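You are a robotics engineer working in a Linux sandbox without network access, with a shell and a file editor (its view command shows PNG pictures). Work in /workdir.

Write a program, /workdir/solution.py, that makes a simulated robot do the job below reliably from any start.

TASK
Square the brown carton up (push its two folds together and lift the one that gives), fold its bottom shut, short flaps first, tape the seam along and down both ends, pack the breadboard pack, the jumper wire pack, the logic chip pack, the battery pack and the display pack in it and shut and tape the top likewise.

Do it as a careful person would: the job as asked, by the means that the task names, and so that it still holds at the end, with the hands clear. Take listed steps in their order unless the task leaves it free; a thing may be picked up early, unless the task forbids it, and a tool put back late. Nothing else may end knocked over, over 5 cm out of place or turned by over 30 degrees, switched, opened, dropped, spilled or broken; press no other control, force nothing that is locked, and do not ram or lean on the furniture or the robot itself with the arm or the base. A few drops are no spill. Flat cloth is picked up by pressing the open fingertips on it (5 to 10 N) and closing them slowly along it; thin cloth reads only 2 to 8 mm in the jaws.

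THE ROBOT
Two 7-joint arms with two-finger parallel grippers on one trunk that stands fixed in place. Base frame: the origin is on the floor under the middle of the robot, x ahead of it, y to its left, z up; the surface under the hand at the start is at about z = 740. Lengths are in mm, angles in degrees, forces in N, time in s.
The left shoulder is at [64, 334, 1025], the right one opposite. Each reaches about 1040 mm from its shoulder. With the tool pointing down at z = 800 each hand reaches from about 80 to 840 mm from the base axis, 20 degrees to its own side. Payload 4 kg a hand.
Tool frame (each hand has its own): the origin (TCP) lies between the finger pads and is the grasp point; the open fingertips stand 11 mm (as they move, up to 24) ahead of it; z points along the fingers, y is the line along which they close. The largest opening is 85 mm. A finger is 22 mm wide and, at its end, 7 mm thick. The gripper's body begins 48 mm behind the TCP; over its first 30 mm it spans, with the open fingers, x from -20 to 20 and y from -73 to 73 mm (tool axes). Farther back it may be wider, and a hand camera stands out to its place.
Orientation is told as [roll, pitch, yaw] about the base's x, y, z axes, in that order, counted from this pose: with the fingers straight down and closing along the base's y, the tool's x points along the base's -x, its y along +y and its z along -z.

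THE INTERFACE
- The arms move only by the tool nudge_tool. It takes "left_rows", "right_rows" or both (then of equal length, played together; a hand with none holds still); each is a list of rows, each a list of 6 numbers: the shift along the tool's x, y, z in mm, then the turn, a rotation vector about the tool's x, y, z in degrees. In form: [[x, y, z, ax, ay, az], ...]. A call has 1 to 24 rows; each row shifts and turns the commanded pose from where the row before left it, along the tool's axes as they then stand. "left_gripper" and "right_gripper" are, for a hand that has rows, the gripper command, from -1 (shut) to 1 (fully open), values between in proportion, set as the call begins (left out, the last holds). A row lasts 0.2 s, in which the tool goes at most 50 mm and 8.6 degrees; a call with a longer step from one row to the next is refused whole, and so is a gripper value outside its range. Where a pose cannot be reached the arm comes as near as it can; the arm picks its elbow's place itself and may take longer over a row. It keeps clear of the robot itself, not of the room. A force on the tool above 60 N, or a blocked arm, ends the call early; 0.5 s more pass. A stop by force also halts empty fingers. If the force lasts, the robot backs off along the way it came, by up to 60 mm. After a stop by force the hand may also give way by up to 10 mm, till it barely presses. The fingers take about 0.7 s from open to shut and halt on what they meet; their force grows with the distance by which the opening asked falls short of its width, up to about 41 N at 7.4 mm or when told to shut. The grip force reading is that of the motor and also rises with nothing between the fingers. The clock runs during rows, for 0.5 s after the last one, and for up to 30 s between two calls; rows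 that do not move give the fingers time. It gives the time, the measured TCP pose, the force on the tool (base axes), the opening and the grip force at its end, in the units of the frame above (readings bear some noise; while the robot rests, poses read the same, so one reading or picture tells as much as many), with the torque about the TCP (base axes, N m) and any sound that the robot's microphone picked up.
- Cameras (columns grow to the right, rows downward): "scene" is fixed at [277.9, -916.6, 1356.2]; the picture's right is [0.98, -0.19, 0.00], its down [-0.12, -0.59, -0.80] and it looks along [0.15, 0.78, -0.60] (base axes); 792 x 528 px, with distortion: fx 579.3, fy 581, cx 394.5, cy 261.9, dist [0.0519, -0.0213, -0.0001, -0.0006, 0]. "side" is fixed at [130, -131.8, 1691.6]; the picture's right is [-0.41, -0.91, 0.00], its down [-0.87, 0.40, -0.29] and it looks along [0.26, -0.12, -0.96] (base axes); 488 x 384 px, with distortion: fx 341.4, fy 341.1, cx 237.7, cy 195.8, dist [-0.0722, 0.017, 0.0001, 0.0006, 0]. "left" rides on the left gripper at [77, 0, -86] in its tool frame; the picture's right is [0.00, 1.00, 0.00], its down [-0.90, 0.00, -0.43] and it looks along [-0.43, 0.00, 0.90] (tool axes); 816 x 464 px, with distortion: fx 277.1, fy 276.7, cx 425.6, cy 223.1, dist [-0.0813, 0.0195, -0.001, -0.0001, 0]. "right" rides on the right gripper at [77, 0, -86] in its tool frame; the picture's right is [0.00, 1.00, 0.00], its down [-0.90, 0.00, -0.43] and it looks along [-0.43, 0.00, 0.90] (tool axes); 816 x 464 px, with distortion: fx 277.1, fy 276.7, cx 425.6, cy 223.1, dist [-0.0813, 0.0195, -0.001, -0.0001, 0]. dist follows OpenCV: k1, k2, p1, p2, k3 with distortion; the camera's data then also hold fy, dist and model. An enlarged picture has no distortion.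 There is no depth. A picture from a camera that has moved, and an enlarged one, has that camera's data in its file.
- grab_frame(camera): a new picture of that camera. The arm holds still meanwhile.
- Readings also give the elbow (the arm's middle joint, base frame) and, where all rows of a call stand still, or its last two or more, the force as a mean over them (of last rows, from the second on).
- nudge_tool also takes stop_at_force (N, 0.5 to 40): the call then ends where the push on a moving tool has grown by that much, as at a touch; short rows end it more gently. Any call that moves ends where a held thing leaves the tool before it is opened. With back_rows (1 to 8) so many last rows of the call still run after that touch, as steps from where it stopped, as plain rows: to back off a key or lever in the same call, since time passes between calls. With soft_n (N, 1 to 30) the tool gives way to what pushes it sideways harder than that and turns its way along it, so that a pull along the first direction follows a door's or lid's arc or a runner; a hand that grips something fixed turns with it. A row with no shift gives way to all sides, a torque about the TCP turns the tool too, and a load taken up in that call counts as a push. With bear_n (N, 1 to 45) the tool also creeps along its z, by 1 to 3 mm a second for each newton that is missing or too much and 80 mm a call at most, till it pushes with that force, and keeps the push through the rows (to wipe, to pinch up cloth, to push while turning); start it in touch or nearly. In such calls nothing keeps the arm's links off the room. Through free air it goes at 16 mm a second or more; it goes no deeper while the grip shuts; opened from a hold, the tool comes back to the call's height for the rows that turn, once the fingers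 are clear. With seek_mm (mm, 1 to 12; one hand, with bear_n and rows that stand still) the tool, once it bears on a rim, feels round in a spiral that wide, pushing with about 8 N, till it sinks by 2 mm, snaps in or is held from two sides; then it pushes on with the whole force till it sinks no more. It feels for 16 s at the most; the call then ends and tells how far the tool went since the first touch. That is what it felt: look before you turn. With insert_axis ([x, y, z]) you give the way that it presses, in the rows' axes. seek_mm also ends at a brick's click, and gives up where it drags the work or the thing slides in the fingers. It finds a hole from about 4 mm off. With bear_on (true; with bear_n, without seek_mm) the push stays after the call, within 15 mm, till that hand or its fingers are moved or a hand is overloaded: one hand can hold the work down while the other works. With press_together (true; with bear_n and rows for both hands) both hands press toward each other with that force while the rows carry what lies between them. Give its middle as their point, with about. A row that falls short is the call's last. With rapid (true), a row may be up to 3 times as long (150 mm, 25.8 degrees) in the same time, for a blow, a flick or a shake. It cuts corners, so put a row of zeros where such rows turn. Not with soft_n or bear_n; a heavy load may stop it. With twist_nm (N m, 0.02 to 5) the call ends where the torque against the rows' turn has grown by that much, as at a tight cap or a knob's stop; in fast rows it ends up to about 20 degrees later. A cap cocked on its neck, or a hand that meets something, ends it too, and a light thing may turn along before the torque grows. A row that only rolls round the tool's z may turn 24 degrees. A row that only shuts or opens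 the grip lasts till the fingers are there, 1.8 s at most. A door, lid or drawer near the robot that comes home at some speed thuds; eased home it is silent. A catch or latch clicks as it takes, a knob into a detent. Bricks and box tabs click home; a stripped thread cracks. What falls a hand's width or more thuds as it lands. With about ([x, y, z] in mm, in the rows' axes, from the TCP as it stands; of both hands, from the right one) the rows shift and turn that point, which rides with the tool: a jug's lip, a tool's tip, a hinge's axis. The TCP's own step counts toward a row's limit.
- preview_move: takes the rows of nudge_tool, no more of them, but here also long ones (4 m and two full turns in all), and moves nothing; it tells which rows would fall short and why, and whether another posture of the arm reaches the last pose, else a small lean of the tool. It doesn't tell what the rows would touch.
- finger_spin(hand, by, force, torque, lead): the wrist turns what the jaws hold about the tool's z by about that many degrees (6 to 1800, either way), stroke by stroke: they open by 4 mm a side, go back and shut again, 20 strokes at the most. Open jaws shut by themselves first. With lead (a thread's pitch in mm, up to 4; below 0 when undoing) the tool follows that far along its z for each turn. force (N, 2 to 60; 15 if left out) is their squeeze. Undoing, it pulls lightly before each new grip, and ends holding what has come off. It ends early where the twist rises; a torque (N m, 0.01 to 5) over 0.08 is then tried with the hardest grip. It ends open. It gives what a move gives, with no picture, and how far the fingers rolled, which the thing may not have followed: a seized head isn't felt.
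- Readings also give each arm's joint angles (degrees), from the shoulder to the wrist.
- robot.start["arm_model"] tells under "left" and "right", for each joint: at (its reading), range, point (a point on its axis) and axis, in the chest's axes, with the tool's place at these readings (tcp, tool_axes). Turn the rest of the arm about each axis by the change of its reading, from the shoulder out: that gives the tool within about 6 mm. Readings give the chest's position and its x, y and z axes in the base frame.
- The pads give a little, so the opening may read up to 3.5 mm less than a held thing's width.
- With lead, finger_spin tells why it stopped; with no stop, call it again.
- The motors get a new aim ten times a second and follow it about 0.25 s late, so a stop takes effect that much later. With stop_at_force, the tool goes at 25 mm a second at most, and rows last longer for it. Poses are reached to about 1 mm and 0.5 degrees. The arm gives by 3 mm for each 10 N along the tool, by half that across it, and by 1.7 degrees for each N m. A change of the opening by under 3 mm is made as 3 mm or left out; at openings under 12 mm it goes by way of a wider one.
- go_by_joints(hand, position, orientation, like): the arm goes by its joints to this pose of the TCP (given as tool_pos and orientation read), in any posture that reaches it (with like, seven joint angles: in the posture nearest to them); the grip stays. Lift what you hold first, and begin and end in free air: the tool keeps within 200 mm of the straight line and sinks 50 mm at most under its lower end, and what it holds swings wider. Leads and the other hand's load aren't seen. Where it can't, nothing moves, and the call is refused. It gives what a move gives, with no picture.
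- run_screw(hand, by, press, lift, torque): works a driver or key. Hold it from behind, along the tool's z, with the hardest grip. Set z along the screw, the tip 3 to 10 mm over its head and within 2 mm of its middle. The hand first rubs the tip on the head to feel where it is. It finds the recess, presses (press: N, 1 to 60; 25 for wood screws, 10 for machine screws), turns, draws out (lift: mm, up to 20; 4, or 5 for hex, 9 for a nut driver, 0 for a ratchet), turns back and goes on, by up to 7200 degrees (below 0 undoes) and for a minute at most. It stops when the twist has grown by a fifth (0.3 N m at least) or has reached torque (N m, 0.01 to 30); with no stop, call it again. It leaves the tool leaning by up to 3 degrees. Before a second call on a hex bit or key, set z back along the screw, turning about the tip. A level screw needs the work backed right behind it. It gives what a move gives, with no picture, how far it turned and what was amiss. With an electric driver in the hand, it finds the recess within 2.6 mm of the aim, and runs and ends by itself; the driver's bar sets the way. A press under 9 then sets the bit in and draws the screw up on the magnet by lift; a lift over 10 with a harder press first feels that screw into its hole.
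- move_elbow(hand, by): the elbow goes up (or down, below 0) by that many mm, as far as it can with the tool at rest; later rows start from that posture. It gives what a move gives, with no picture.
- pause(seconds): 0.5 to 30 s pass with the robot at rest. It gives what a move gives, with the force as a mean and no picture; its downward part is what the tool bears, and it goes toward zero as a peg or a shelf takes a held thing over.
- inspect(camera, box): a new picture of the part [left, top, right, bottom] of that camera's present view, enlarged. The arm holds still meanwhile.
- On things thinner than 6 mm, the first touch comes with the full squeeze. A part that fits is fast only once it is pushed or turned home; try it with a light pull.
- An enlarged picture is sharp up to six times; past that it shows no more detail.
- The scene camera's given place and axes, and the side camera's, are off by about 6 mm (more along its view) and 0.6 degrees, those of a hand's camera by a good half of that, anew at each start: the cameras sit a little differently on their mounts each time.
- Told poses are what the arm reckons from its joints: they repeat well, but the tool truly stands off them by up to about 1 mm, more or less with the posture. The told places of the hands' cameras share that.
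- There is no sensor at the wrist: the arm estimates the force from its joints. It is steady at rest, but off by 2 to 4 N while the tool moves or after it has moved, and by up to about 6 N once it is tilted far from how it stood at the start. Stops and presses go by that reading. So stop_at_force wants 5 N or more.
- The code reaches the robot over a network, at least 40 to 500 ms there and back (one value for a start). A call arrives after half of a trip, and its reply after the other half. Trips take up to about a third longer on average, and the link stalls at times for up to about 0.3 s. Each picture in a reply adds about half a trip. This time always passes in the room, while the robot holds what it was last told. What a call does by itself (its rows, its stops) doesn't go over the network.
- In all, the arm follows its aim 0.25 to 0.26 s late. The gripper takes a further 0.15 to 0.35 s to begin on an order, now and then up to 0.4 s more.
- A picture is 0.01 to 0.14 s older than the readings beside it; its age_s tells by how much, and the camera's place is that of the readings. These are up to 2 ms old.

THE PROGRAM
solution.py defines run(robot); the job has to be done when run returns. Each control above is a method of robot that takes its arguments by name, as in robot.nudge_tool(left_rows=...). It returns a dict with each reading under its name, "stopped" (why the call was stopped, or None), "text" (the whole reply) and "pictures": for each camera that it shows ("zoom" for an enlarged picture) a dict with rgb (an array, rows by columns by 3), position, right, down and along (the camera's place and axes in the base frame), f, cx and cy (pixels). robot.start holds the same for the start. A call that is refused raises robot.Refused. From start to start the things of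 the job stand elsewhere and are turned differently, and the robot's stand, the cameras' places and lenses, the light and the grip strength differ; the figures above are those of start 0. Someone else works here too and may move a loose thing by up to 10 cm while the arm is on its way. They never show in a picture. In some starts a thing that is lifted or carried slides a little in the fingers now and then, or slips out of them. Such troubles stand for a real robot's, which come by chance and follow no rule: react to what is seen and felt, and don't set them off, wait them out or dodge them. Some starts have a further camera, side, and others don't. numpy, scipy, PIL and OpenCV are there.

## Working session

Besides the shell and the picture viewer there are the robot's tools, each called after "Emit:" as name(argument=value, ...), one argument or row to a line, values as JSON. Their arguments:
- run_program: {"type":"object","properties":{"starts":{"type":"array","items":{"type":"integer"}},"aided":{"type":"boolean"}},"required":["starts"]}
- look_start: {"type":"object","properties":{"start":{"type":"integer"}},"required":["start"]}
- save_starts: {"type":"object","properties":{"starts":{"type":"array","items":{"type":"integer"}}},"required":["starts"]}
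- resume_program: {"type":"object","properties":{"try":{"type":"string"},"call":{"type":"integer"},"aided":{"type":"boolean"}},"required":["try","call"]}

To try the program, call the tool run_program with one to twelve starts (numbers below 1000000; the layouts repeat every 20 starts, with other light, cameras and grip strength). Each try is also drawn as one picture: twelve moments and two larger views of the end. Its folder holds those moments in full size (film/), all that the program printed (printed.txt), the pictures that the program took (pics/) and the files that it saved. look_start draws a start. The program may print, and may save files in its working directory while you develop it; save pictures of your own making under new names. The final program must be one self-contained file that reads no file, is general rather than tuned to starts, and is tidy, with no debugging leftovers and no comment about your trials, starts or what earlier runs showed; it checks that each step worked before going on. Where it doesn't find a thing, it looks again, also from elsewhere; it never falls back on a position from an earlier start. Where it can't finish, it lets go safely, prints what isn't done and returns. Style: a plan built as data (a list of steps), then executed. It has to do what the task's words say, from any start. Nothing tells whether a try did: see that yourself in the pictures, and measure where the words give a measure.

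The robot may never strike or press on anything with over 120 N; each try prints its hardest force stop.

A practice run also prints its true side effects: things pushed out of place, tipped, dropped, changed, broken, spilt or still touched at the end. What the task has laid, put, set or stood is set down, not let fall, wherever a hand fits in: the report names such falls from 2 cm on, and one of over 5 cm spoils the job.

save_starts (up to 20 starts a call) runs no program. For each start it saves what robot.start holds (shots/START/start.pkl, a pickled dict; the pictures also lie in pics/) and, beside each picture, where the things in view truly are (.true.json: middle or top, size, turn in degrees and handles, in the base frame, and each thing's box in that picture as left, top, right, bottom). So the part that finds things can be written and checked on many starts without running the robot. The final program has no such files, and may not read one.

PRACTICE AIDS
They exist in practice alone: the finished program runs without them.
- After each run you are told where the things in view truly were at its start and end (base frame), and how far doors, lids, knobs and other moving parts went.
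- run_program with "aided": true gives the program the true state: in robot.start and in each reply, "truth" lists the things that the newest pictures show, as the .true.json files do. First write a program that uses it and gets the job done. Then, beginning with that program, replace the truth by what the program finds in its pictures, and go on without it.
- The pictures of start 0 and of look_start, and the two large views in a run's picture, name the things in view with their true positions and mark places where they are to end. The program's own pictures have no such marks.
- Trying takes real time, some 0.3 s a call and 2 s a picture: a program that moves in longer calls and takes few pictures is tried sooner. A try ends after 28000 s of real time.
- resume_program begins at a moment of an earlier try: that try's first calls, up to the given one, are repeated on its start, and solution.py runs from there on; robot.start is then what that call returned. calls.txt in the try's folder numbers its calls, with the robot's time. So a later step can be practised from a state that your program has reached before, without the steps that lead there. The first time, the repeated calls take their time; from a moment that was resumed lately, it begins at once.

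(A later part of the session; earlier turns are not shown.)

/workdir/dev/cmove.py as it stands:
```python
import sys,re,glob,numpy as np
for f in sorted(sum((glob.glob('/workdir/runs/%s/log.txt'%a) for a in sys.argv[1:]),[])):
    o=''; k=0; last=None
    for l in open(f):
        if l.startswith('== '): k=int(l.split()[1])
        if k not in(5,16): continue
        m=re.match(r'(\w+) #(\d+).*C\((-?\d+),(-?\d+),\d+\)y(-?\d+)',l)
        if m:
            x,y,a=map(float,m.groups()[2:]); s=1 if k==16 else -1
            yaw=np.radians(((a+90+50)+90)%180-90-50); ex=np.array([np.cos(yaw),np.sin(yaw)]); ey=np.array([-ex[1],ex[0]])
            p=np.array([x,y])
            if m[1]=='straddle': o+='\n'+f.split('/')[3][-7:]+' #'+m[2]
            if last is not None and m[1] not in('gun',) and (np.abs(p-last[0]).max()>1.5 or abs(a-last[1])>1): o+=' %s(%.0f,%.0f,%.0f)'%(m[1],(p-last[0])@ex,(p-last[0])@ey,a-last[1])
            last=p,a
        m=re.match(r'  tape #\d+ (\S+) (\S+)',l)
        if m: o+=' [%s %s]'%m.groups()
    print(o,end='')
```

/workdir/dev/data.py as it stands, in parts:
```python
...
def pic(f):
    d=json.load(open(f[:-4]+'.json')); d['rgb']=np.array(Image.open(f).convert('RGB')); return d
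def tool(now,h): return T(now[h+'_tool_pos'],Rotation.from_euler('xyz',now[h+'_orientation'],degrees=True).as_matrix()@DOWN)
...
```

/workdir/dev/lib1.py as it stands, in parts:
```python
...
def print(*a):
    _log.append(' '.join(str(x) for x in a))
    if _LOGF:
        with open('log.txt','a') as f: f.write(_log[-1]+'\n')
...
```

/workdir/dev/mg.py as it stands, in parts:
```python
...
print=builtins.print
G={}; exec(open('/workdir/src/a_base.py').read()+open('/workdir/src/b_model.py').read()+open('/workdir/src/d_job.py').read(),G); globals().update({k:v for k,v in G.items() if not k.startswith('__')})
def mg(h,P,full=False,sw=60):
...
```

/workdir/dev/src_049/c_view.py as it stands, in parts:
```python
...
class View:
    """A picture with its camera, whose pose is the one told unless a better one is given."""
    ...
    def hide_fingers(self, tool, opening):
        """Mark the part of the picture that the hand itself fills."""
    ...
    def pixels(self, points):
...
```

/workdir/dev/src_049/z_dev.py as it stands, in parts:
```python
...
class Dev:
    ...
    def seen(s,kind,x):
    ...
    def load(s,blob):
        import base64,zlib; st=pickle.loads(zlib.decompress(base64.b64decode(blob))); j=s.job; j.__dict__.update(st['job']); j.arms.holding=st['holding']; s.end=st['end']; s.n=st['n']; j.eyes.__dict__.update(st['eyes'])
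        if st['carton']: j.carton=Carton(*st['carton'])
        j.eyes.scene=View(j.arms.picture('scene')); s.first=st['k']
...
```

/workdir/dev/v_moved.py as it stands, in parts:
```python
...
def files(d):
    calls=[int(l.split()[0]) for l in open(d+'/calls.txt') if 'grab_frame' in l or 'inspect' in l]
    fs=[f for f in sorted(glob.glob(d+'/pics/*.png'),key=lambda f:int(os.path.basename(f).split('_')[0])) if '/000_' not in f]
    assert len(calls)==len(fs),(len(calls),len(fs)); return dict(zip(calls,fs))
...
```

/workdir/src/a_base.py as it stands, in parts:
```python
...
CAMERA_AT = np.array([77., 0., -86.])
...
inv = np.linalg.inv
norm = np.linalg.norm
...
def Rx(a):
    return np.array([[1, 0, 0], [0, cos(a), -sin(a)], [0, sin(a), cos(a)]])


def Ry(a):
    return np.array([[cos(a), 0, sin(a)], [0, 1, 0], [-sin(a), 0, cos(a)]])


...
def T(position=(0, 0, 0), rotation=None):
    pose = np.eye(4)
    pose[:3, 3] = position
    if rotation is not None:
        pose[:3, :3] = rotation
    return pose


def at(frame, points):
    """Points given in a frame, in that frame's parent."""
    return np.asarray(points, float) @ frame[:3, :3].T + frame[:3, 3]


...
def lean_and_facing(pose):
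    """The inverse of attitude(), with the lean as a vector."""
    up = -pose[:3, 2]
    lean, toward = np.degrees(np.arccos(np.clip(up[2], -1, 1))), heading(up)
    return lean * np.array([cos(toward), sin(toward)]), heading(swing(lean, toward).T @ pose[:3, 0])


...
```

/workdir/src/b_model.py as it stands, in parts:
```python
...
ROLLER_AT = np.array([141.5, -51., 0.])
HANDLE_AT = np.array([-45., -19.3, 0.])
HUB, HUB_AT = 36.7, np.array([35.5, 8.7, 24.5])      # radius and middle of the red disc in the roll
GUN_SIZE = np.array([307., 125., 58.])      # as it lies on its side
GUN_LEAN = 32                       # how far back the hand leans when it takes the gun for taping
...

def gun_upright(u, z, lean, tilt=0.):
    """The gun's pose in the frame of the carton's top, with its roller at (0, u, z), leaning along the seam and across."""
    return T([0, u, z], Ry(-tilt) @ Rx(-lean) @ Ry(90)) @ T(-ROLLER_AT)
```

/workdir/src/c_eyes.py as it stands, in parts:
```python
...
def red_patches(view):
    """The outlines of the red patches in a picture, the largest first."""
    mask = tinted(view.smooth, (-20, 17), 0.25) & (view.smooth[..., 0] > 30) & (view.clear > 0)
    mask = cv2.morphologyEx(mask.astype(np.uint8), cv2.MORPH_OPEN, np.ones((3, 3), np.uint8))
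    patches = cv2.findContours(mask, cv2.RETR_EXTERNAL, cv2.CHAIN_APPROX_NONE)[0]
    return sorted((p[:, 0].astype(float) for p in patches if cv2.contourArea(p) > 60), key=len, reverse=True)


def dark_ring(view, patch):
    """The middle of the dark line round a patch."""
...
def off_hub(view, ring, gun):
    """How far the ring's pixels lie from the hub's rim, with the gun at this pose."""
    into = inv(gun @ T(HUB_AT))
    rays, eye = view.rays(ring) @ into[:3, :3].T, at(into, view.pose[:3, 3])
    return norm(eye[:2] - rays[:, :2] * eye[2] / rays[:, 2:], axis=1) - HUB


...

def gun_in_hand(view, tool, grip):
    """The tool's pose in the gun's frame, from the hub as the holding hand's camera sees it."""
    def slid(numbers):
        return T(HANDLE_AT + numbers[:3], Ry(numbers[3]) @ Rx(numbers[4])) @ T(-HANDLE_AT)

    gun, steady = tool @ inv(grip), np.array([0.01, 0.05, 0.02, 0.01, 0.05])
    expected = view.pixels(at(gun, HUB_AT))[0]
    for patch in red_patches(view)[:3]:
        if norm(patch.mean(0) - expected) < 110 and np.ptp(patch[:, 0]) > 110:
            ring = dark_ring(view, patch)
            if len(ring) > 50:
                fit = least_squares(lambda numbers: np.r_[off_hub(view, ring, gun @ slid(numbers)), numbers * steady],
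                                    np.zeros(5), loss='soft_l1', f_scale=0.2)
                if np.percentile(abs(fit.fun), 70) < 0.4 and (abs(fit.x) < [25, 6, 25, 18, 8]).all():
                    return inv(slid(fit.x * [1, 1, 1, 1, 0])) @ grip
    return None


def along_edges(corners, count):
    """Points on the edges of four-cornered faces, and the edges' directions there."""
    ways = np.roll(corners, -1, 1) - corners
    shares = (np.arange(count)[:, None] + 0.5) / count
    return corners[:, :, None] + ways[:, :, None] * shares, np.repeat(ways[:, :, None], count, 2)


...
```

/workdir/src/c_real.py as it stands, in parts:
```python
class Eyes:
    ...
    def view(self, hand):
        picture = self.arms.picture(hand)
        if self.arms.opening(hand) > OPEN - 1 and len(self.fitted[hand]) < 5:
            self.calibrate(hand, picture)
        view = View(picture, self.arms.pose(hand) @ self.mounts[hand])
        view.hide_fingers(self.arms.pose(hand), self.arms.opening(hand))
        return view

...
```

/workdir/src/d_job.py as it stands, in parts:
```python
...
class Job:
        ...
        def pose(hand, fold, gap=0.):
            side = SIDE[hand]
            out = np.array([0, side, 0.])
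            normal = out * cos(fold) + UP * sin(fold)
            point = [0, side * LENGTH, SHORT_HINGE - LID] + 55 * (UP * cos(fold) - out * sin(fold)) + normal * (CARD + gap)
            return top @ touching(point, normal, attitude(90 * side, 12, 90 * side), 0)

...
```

View /workdir/view/a.png

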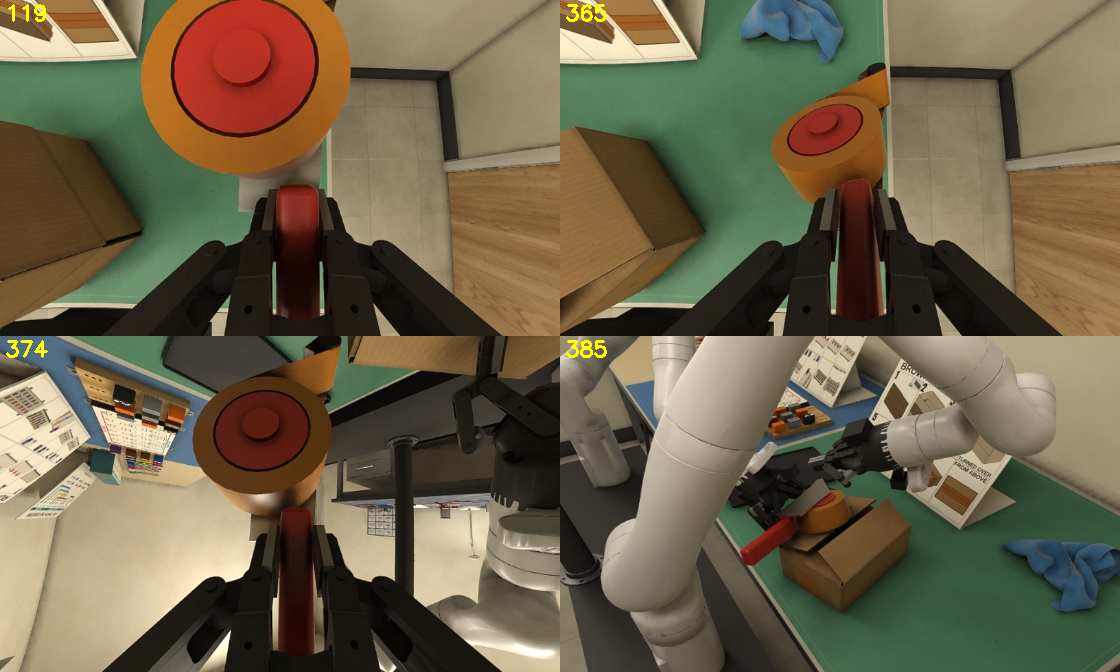

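```bash
cd /workdir && for s in 16 30; do grep -v hardest runs/051_start$s/log.txt | sed -n '/== 9 /,/== 10 /p' | cut -c1-200 | grep -v "^TROUBLE" | head -24; echo; done; python3 dev/cmove.py '051_start30' | cut -c1-200
```

```text
== 9 pack the breadboard pack (after call 195, t375)
pinched #199 t382 |l d(-0.6,-0.6,-0.2) F(1,-1,-1) w85 |r d(-0.2,-0.8,-0.2) F(-0,-0,0) w4 | C(386,-191,787)y-2 t90
  carton #205 0 of 0.96/0.94 at (383.6,-234.7) yaw -11.8 moved (-1.4,0.3) skew 0.7 flaps [-0. -0.  1.  0.] err (0.6,0.8,0.8)
  pack #208 bread (442.7,39.2,753.0) off (-44.9,-82.6,7.0) err (1.7,1.2,0.0) -0.1 [0.95, 0.92]
  pack #210 bread (442.5,37.4,753.0) off (-0.2,-1.8,0.0) err (1.5,-0.6,0.0) -0.1 [0.96, 0.94]
  pack #212 bread (466.4,22.8,753.0) off (23.9,-14.6,0.0) err (-0.6,0.8,0.0) 0.6 [0.96, 0.74]
  pack #214 bread (467.2,22.3,753.0) off (0.8,-0.5,0.0) err (0.2,0.3,0.0) 0.6 [0.96, 0.75]
  TXT#216 stopped in row 5 (left hand): touch
trouble #216 t408 |l d(0.0,0.0,0.0) F(0,-1,-0) w70 |r d(0.0,0.0,0.0) F(-2,-0,1) w40 | C(308,-220,787)y78 t90 [37.6, 44.2, 1.2, 92.8, -0.9, 42.0, 53.5] [-18.4, 18.2, 2.6, 81.3, -8.2, 87.1, -48.4]
  carton #223 0 of 0.97/0.94 at (384.0,-235.7) yaw -11.8 moved (0.3,-1.0) skew 0.7 flaps [-0. -0.  1.  0.] err (1.0,-0.2,0.8)
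  pack #226 bread (467.8,21.8,753.0) off (0.6,-0.5,0.0) err (0.8,-0.2,0.0) 0.7 [0.94, 0.88]
  pack #228 bread (467.1,22.1,753.0) off (-0.8,0.2,0.0) err (0.1,0.1,0.0) 0.7 [0.96, 0.75]
  TXT#230 stopped in row 4 (left hand): touch
trouble #230 t424 |l d(0.0,0.0,0.0) F(1,-1,1) w70 |r d(0.0,0.0,0.0) F(0,0,0) w46 | C(308,-220,787)y78 t90 [37.5, 44.4, 1.0, 92.2, -1.1, 43.3, 53.3] [-18.4, 18.1, 2.6, 81.6, -8.2, 87.1, -48.3]
  carton #237 0 of 0.98/0.94 at (384.4,-235.3) yaw -11.8 moved (0.5,0.5) skew 0.7 flaps [-0. -0.  1.  0.] err (1.4,0.2,0.8)
  pack #240 bread (467.9,21.4,753.0) off (0.8,-0.7,0.0) err (0.9,-0.6,0.0) 0.6 [0.95, 0.88]
  pack #242 bread (467.3,22.6,753.0) off (-0.6,1.2,0.0) err (0.3,0.6,0.0) 0.6 [0.95, 0.75]
  TXT#244 stopped in row 5 (left hand): touch
trouble #244 t438 |l d(0.0,0.0,0.0) F(1,-2,2) w70 |r d(0.0,0.0,0.0) F(-0,-0,2) w52 | C(308,-220,787)y78 t90 [37.3, 44.3, 0.8, 92.3, -0.8, 43.2, 53.3] [-18.5, 18.1, 2.6, 81.4, -8.2, 87.1, -48.2]
  carton #251 0 of 0.98/0.94 at (384.7,-234.8) yaw -11.7 moved (0.2,0.5) skew 0.8 flaps [-0. -0.  1.  0.] err (1.7,0.7,0.8)
  pack #254 bread (467.1,21.1,753.0) off (-0.2,-1.5,0.0) err (0.1,-0.9,0.0) 0.5 [0.96, 0.89]
  pack #256 bread (467.2,22.4,753.0) off (0.2,1.4,0.0) err (0.2,0.4,0.0) 0.6 [0.96, 0.75]
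  TXT#258 stopped in row 5 (left hand): touch
trouble #258 t453 |l d(0.0,0.0,0.0) F(-1,-2,-0) w71 |r d(0.0,0.0,0.0) F(0,-0,1) w58 | C(308,-220,787)y78 t90 [37.3, 44.3, 0.5, 92.6, 0.1, 42.5, 52.0] [-18.4, 18.2, 2.6, 81.3, -8.2, 87.2, -48.3]

== 9 pack the breadboard pack (after call 261, t506)
pinched #265 t514 |l d(0.0,0.3,-0.5) F(-1,1,-1) w85 |r d(-0.0,0.1,0.2) F(-1,0,-2) w4 | C(390,-192,787)y-3 t90
  carton #271 0 of 0.98/0.95 at (382.8,-233.1) yaw -12.4 moved (-2.2,1.9) skew 0.1 flaps [-0. -0.  0.  1.] err (-1.2,0.4,0.8)
  pack #274 bread (408.9,57.3,753.0) off (-31.5,-55.9,7.0) err (-0.1,-1.7,0.0) -0.1 [1.01, 1.0]
  pack #276 bread (407.3,58.5,753.0) off (-1.6,1.2,0.0) err (-1.7,-0.5,0.0) -0.1 [1.01, 1.0]
  pack #278 bread (407.7,58.9,753.0) off (0.4,0.5,0.0) err (-1.3,-0.1,0.0) -0.2 [1.03, 0.75]
  TXT#280 stopped in row 5 (left hand): touch
trouble #280 t542 |l d(0.0,0.0,0.0) F(2,0,1) w70 |r d(0.0,0.0,0.0) F(-1,0,-1) w40 | C(309,-217,787)y78 t90 [39.3, 38.8, 2.2, 107.6, -2.2, 33.2, 62.3] [-18.9, 18.1, 1.9, 81.5, -8.2, 87.0, -48.4]
  carton #287 0 of 0.96/0.95 at (384.1,-232.4) yaw -12.2 moved (1.3,0.8) skew 0.1 flaps [-0. -0.  0.  1.] err (0.1,1.1,0.8)
  pack #290 bread (406.9,58.4,753.0) off (-0.8,-0.5,0.0) err (-2.1,-0.6,0.0) -0.2 [1.01, 1.0]
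  pack #292 bread (407.9,58.9,753.0) off (1.0,0.5,0.0) err (-1.1,-0.1,0.0) -0.2 [1.0, 0.76]
  TXT#294 stopped in row 5 (left hand): touch
trouble #294 t559 |l d(0.0,0.0,0.0) F(0,1,3) w71 |r d(0.0,0.0,0.0) F(1,0,0) w46 | C(309,-217,787)y78 t90 [38.5, 39.3, 1.0, 106.3, -1.0, 34.8, 61.4] [-18.9, 17.8, 1.9, 81.9, -8.2, 86.8, -48.5]
  carton #301 0 of 0.97/0.95 at (382.4,-233.4) yaw -12.5 moved (-1.7,-1.1) skew 0.1 flaps [-0. -0.  0.  1.] err (-1.6,0.1,0.8)
  pack #304 bread (407.4,58.3,753.0) off (-0.4,-0.7,0.0) err (-1.6,-0.7,0.0) -0.1 [1.02, 1.0]
  pack #306 bread (408.5,59.1,753.0) off (1.0,0.9,0.0) err (-0.5,0.1,0.0) -0.1 [0.99, 0.75]
grip breadboard pack #309 t580 |l d(-0.9,1.2,-0.8) F(1,1,3) w55 |r d(-0.0,-0.1,-0.2) F(-3,-2,-2) w52 | C(309,-217,787)y78 t90
  pack #314 bread (388.5,-198.1,924.1) off (-0.2,0.1,-0.8) err (-0.5,0.9,-0.9) 0.2 [0.99, 0.95]
over #314 t585 |l d(-1.4,0.8,-0.7) F(1,-0,-2) w55 |r d(-0.0,-0.1,-0.2) F(-0,-1,-2) w52 | C(309,-217,787)y78 t90 (0.2,-0.1,0.8)
  TXT#316 stopped in row 8 (left hand): touch
set #316 t591 |l d(0.0,0.0,0.0) F(1,1,1) w55 |r d(0.0,0.0,0.0) F(-0,-1,-2) w52 | C(309,-217,787)y78 t90 (-2.5,1.3,-1.7)
  pack #319 bread (387.6,-200.9,756.6) off (-2.4,-1.7,0.0) err (-0.4,-0.9,0.6) 0.3 [1.05, 0.92]
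== 10 pack the jumper wire pack (after call 319, t595)


start30 #124
start30 #146 anchor(3,0,0) away(-4,0,-1) [0 1.00] [-1 0.00]
start30 #188 away(-5,-0,0) [0 1.00] [-1 1.00] [1 1.00]
start30 #461
start30 #483 [0 1.00] [-1 1.00] [1 1.00]
```

```bash
cd /workdir && grep -n "^def carton_in" -A62 src/c_eyes.py; for s in 5 23 27 12 17; do grep -A3 "^away" runs/051_start$s/log.txt | grep carton | cut -c1-150; done
```

```text
158:def carton_in(view, guess, reach=130, yaws=range(-30, 31, 6)):
159-    """The carton as the picture shows it, the share of its outline that fits, and how well it covers the card."""
160-    mask = card_mask(view)
161-    red, green, blue = np.moveaxis(view.smooth, 2, 0)
162-    warmth = 2 * red - green - blue
163-    rough = place_roughly(view, mask, lambda numbers: guess.varied(np.r_[numbers, np.zeros(5)]).corners(),
164-                          (guess.highest() + guess.frame[2, 3]) / 2, yaws, reach)
165-    skew = 10 if guess.frame[2, 0] > 0.9 and guess.skew > -80 else 0.7 if guess.frame[2, 2] > 0.9 else 0.05
166-    spread = np.r_[30, 30, 10, skew, np.where(abs(guess.flaps - 45) < 38, 2, 0.1)]
167-    least = 0.1 * np.median(warmth[mask]) if mask.any() else 5
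168-    fits = [fit_silhouette(view, warmth, lambda numbers: guess.varied(numbers).corners(), start, spread, (10, 6, 4, 3), least)
169-            for start in (np.r_[rough, np.zeros(5)], np.zeros(8))]
170-    numbers, share = max(fits, key=lambda fit: fit[1])
171-    found = guess.varied(numbers)
172-    inner = silhouette(view, found.corners(), 1)
173-    near = (cv2.dilate(inner, np.ones((31, 31), np.uint8)) & view.clear) > 0
174-    return found, share, (mask & near & (inner > 0)).sum() / max(((mask | (inner > 0)) & near).sum(), 1)
175-
176-
177-def table_edges(views):
178-    """The x of the mat's front edge and the y of its right edge."""
179-    fronts, rights = [], []
180-    for view in views:
181-        image, seen, places = view.from_above([500, -450, TABLE], 500, 4)
182-        mat = cv2.morphologyEx((mat_mask(image) & seen).astype(np.uint8), cv2.MORPH_OPEN, np.ones((3, 3), np.uint8)) > 0
183-        for edges, axis in ((fronts, 0), (rights, 1)):
184-            for cells, lit, where in zip(*(np.moveaxis(part, axis, 1) for part in (mat, seen, places))):
185-                first = cells.argmax()
186-                if cells.sum() > 15 and first > 5 and lit[first - 5]:
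187-                    edges.append(where[first, axis])
188-    return [np.percentile(edges, 20) if len(edges) > 10 else None for edges in (fronts, rights)]
189-
190-
191-def tray_in(view, front):
192-    """The pose of the black tray."""
193-    image, seen, places = view.from_above([front + 250, 60, TABLE + 8], 330, 2)
194-    hue, saturation, value = colours(image)
195-    mat = np.median(value[mat_mask(image) & seen]) if (mat_mask(image) & seen).any() else 0.5
196-    dark = seen & (places[..., 0] > front - 8) & (value < 0.75 * mat) & ~tinted(image, (90, 250), 0.17) & (saturation < 0.45)
197-    dark = cv2.morphologyEx(dark.astype(np.uint8), cv2.MORPH_OPEN, np.ones((2, 2), np.uint8))
198-    for patch in cv2.findContours(dark, cv2.RETR_EXTERNAL, cv2.CHAIN_APPROX_SIMPLE)[0]:
199-        centre, size, turn = cv2.minAreaRect(places[patch[:, 0, 1], patch[:, 0, 0], :2].astype(np.float32))
200-        if (abs(np.sort(size)[::-1] - TRAY[:2]) < 30).all():
201-            return T([*centre, TABLE + TRAY[2] / 2], Rz(turn + 90 * (size[1] > size[0])))
202-    return None
203-
204-
205-def fit_pack(view, pack, pose_at, start, spread, reaches):
206-    """Fit the edges of a pack's top and of the white label on it."""
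207-    length, width, height = pack.size
208-    faces = np.array([box(T(), pack.size)[-1], box(T([LABEL_AT, 0, 0]), (LABEL, width - 7, height))[-1, ::-1]])
209-    points, ways = (part.reshape(-1, 3) for part in along_edges(faces, 14))
210-    beyond = points + 0.3 * np.cross(ways, UP) / norm(ways, axis=1, keepdims=True)
211-    numbers, share = fit_outline(view, np.ptp(view.smooth, axis=2), lambda trial: at(pose_at(trial), [points, beyond]),
212-                                 start, reaches, 4, spread)
213-    dev_rim[0], dev_rim[2:] = at(pose_at(numbers), points), [share]  #dev
214-    return share, numbers
215-
216-
217-def pack_in(view, pack, near, reach):
218-    """The pose of a pack that lies level near a point."""
219-    length, width, height = pack.size
220-    image, seen, places = view.from_above(near + UP * height / 2, reach + 60, 2)
  carton #146 0 of 0.73/0.96 0.82/0.96 at (415.2,-233.4) yaw -54.0 moved (0.5,0.1) skew -1.0 flaps [90. 90. 90. 90.] err (-0.3,0.1,0.0)
  carton #395 1 of 0.73/0.96 0.91/0.97 at (412.8,-231.2) yaw -54.2 moved (1.0,-0.2) skew 0.5 flaps [76. 76. 88. 88.] err (0.3,0.3,0.8)
  carton #436 1 of 0.80/0.97 0.92/0.97 at (413.8,-232.1) yaw -54.1 moved (1.5,-0.8) skew 0.3 flaps [76. 76. 88. 88.] err (-0.2,-0.1,0.8)
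  carton #477 0 of 0.83/0.97 0.89/0.97 at (414.8,-232.8) yaw -54.1 moved (0.9,-0.7) skew 0.3 flaps [90. 90. 90. 90.] err (-0.2,0.2,0.8)
  carton #129 0 of 0.73/0.95 0.63/0.88 at (380.7,-232.2) yaw -49.7 moved (-2.4,-1.2) skew -1.1 flaps [90. 90. 90. 90.] err (-0.3,-0.7,0.0)
  carton #374 1 of 0.79/0.97 0.90/0.97 at (382.1,-229.2) yaw -50.5 moved (0.7,0.3) skew 0.8 flaps [76. 75. 88. 88.] err (0.6,-0.2,0.8)
  carton #414 1 of 0.73/0.97 0.87/0.97 at (381.9,-230.0) yaw -50.6 moved (-0.3,-0.8) skew 0.8 flaps [75. 75. 88. 88.] err (0.4,-0.0,0.8)
  carton #454 0 of 0.83/0.97 0.88/0.98 at (383.6,-231.6) yaw -50.4 moved (0.8,-1.4) skew 1.1 flaps [90. 90. 90. 90.] err (0.6,-1.1,0.8)
  carton #151 0 of 0.73/0.96 0.79/0.95 at (381.9,-275.4) yaw -56.3 moved (-0.9,-0.1) skew -1.1 flaps [90. 90. 90. 90.] err (-0.6,-0.4,0.0)
  carton #398 1 of 0.75/0.96 0.87/0.96 at (383.4,-275.5) yaw -56.7 moved (1.7,-1.0) skew 0.7 flaps [76. 76. 88. 88.] err (-0.1,-0.0,0.8)
  carton #439 0 of 0.76/0.96 0.86/0.96 at (384.7,-276.1) yaw -56.6 moved (1.2,-0.4) skew 0.8 flaps [90. 90. 90. 90.] err (0.2,0.4,0.8)
  carton #149 0 of 0.68/0.97 0.80/0.96 at (418.1,-234.1) yaw -55.2 moved (0.3,-0.6) skew -1.1 flaps [90. 90. 90. 90.] err (-0.4,0.4,0.0)
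  carton #396 0 of 0.79/0.97 0.87/0.97 at (418.9,-231.6) yaw -55.3 moved (1.6,-0.6) skew 0.6 flaps [90. 90. 90. 90.] err (0.4,0.4,0.8)
  carton #149 0 of 0.73/0.96 0.78/0.95 at (380.8,-233.6) yaw -49.1 moved (-2.1,-0.7) skew -1.0 flaps [90. 90. 90. 90.] err (-1.2,-1.6,0.0)
  carton #394 0 of 0.74/0.96 0.85/0.96 at (382.0,-230.7) yaw -49.2 moved (0.2,0.3) skew 0.9 flaps [90. 90. 90. 90.] err (0.0,-0.2,0.8)
```

```bash
cd /workdir && python3 - <<'E'
def rep(p,a,b,n=1):
    s=open(p).read(); assert s.count(a)==n,(a,s.count(a)); open(p,'w').write(s.replace(a,b))
def between(p,a,b,new):
    s=open(p).read(); i=s.index(a); j=s.index(b,i); open(p,'w').write(s[:i]+new+s[j:])
between('src/c_eyes.py','def gun_in_hand','def along_edges','''def gun_in_hand(view, tool, grip):
    """The tool's pose in the gun's frame, from the hub as the holding hand's camera sees it."""
    def slid(numbers):
        return T(numbers[:3]) @ nodded(HANDLE_AT, numbers[3]) @ T(HANDLE_AT, Rx(numbers[4])) @ T(-HANDLE_AT)

    steady, patches = np.array([0.01, 0.05, 0.02, 0.01, 0.05]), red_patches(view)[:3]
    for droop in (0, 20, 40, 60):
        gun = tool @ inv(grip) @ nodded(HANDLE_AT, droop)
        expected = view.pixels(at(gun, HUB_AT))[0]
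        for patch in patches:
            ring = dark_ring(view, patch) if norm(patch.mean(0) - expected) < 110 and np.ptp(patch[:, 0]) > 75 else []
            if len(ring) > 50:
                fit = least_squares(lambda numbers: np.r_[off_hub(view, ring, gun @ slid(numbers)), numbers * steady],
                                    np.zeros(5), loss='soft_l1', f_scale=0.2)
                if np.percentile(abs(fit.fun), 70) < 0.4 and (abs(fit.x) < [25, 6, 25, 18, 12]).all():
                    return inv(gun @ slid(fit.x * [1, 1, 1, 1, 0])) @ tool
    return None


''')
p='src/b_model.py'
rep(p,'''def gun_upright(''','''def grip_lean(grip):
    return norm(lean_and_facing(grip)[0])


def nodded(point, angle):
    """A turn of the lying gun, nose down, about one of its points."""
    return T(point, Ry(angle)) @ T(-point)


def gun_upright(''')
rep(p,'''HANDLE_AT = np.array([-45., -19.3, 0.])
''','''HANDLE_AT = np.array([-45., -19.3, 0.])
NOSE_AT = np.array([150., -51., -29.])
''')
E
cat > dev/v_grip.py <<'E'
from v_moved import *
n=0;worst=[]
for d in sorted(sum((glob.glob('/workdir/runs/'+a) for a in sys.argv[1:]),[])):
    F=files(d)
    for k in pickle.load(open(d+'/seen.pkl','rb')):
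        if k['kind']!='grip': continue
        v=View(pic(F[k['pic'][0]])); m=k['mounts']['right']; tool=v.pose@inv(T(CAMERA_AT,m[:3,:3])); v.pose=tool@m; v.hide_fingers(tool,22)
        g=gun_in_hand(v,tool,k['x'][0]); old=k['x'][1]; n+=1
        if g is None or old is None:
            t=k['truth'].get('red tape gun'); print(d[-7:],k['pic'][0],g is not None and (round(grip_lean(g),1),g[:3,3].round(1),t and ((tool@inv(g))[:3,3]-t['centre']).round(1)))
        else: worst.append(norm(at(inv(g),ROLLER_AT)-at(inv(old),ROLLER_AT)))
print(n,np.percentile(worst,[50,90,100]))
E
head -12 dev/data.py; ./py dev/v_grip.py '051_start1*' '051_start30'
```

```text
import sys,glob,json,pickle,re,os,time,numpy as np,cv2,builtins
from PIL import Image
np.set_printoptions(precision=1,suppress=True,linewidth=170)
def f1(v): return '('+','.join('%.1f'%x for x in v)+')'
G={}; exec(''.join(open('/workdir/src/%s.py'%n).read() for n in('a_base','b_model','c_view','c_eyes')),G); globals().update({k:v for k,v in G.items() if not k.startswith('__')})
def pic(f):
    d=json.load(open(f[:-4]+'.json')); d['rgb']=np.array(Image.open(f).convert('RGB')); return d
def tool(now,h): return T(now[h+'_tool_pos'],Rotation.from_euler('xyz',now[h+'_orientation'],degrees=True).as_matrix()@DOWN)
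_M={}
def mounts(run):
    s=int(run.split('start')[1])
    if s not in _M:
start18 365 False
start18 374 False
start18 383 False
59 [0. 0. 0.]
```

```bash
cd /workdir && sed -n 1,77p src/c_eyes.py | sed -n '/^def red_patches/,$p'; cat > /tmp/v.py <<'E'
from v_moved import *
d='/workdir/runs/051_start18'; F=files(d)
for k in pickle.load(open(d+'/seen.pkl','rb')):
    if k['kind']=='grip' and k['x'][1] is None:
        v=View(pic(F[k['pic'][0]])); m=k['mounts']['right']; tool=v.pose@inv(T(CAMERA_AT,m[:3,:3])); v.pose=tool@m; v.hide_fingers(tool,22)
        grip=k['x'][0]; t=k['truth'].get('red tape gun'); print(k['pic'][0],t and at(grip@inv(tool),[t['centre']]+t['handles']).round(1).tolist(), [v.pixels(at(tool@inv(grip)@nodded(HANDLE_AT,a),HUB_AT))[0].round().tolist() for a in(0,20,40,60)])
        for p in red_patches(v)[:3]:
            ring=dark_ring(v,p); print('  ',p.mean(0),np.ptp(p[:,0]),len(ring))
            if len(ring)>30:
              for a in (20,50):
                gun=tool@inv(grip)@nodded(HANDLE_AT,a)
                slid=lambda n:T(n[:3]) @ nodded(HANDLE_AT, n[3]) @ T(HANDLE_AT, Rx(n[4])) @ T(-HANDLE_AT)
                f=least_squares(lambda n: np.r_[off_hub(v, ring, gun @ slid(n)), n * np.array([0.01, 0.05, 0.02, 0.01, 0.05])],np.zeros(5), loss='soft_l1', f_scale=0.2); print('     ',a,f.x,np.percentile(abs(f.fun),70))
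E
./py /tmp/v.py
```

```text
def red_patches(view):
    """The outlines of the red patches in a picture, the largest first."""
    mask = tinted(view.smooth, (-20, 17), 0.25) & (view.smooth[..., 0] > 30) & (view.clear > 0)
    mask = cv2.morphologyEx(mask.astype(np.uint8), cv2.MORPH_OPEN, np.ones((3, 3), np.uint8))
    patches = cv2.findContours(mask, cv2.RETR_EXTERNAL, cv2.CHAIN_APPROX_NONE)[0]
    return sorted((p[:, 0].astype(float) for p in patches if cv2.contourArea(p) > 60), key=len, reverse=True)


def dark_ring(view, patch):
    """The middle of the dark line round a patch."""
    rim = patch[view.inside(patch, 7)][::2]
    out = rim - patch.mean(0)
    out /= norm(out, axis=1, keepdims=True)
    steps = np.arange(-4, 5.01, 0.25)
    darkest = view.sample(view.smooth[..., 0], rim[:, None] + out[:, None] * steps[:, None]).argmin(1)
    return (rim + out * steps[darkest, None])[(darkest > 2) & (darkest < len(steps) - 3)]


def off_hub(view, ring, gun):
    """How far the ring's pixels lie from the hub's rim, with the gun at this pose."""
    into = inv(gun @ T(HUB_AT))
    rays, eye = view.rays(ring) @ into[:3, :3].T, at(into, view.pose[:3, 3])
    return norm(eye[:2] - rays[:, :2] * eye[2] / rays[:, 2:], axis=1) - HUB


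def gun_on_table(view):
    """The pose of the gun as it lies, from its red hub and handle."""
    level = TABLE + GUN_SIZE[2] / 2
    patches = red_patches(view)[:8]
    for patch in patches:
        middle = view.on_level(patch, level + HUB_AT[2])[:, :2]
        if not 1.6 * HUB < np.ptp(middle, axis=0).max() < 2.4 * HUB:
            continue
        ring = dark_ring(view, patch)
        if len(ring) < 15:
            continue
        fit = least_squares(lambda xy: off_hub(view, ring, T(np.r_[xy - HUB_AT[:2], level])), middle.mean(0),
                            loss='soft_l1', f_scale=0.5)
        if np.percentile(abs(fit.fun), 70) > 1.8:
            continue
        for other in patches:
            centre, size, _ = cv2.minAreaRect(view.on_level(other, level)[:, :2].astype(np.float32))
            ahead = fit.x - centre
            if other is not patch and 60 < max(size) < 160 and min(size) < 50 and 85 < norm(ahead) < 160:
                axes = Rz(heading(ahead) - np.degrees(np.arcsin((HUB_AT[1] - HANDLE_AT[1]) / norm(ahead))))
                return T(np.r_[fit.x - (axes @ HUB_AT)[:2], level], axes)
    return None


365 [[-11.4, -4.3, -60.3], [-82.7, -20.2, 0.4]] [[351.0, 83.0], [369.0, 115.0], [379.0, 153.0], [385.0, 192.0]]
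   [433.7 326.6] 42.0 91
      20 [-12.   -0.1   1.3 -79.4   0.1] 8.260300472073823e-06
      50 [-68.2   1.2  27.7 -67.7  -0.5] 0.0003627255974691934
   [385.8 179.3] 108.0 127
      20 [-21.6   1.2  51.  -61.2  -0.5] 0.0003910620845324786
      50 [ 22.8  -3.4 -18.  -11.9 -13.3] 0.24550962456279277
374 [[3.8, -2.3, -43.6], [-86.0, -18.1, -19.5]] [[351.0, 83.0], [369.0, 115.0], [379.0, 153.0], [385.0, 192.0]]
   [432.7 320. ] 43.0 69
      20 [-12.   -0.1   1.3 -79.4   0.1] 1.21350412449317e-05
      50 [  -8.6    0.3   -2.8 -111.    -0.1] 1.4360213609876383e-05
   [380.8 129.5] 138.0 179
      20 [ 17.   -1.9 -26.4  -5.4  -0.7] 0.1465516339105889
      50 [ 27.9  -1.9 -14.3 -35.4  -0.7] 0.14864135389400843
383 [[13.6, 5.1, -38.8], [-77.4, -21.3, -34.1]] [[351.0, 83.0], [369.0, 115.0], [379.0, 153.0], [385.0, 192.0]]
   [431.3 310.7] 47.0 58
      20 [-12.   -0.1   1.3 -79.4   0.1] 1.4139723306527685e-05
      50 [  -8.2    0.2   -2.5 -111.3   -0.1] 1.5243818378962714e-05
   [356.8 107.7] 150.0 202
      20 [ 25.2   9.  -28.3 -16.7   2.4] 0.13605910230802604
      50 [ 0.  -0.   0.3  1.1  0.1] 1291.5720076304776
```

```bash
cd /workdir && ls && wc -l src/*.py
```

```text
build
dev
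pics
py
res
runs
shots
solution.py
src
start0
view
  315 src/a_base.py
  123 src/b_model.py
  274 src/c_eyes.py
   95 src/c_real.py
   25 src/c_truth.py
  137 src/c_view.py
  688 src/d_job.py
   26 src/e_run.py
   88 src/z_dev.py
 1771 total
```

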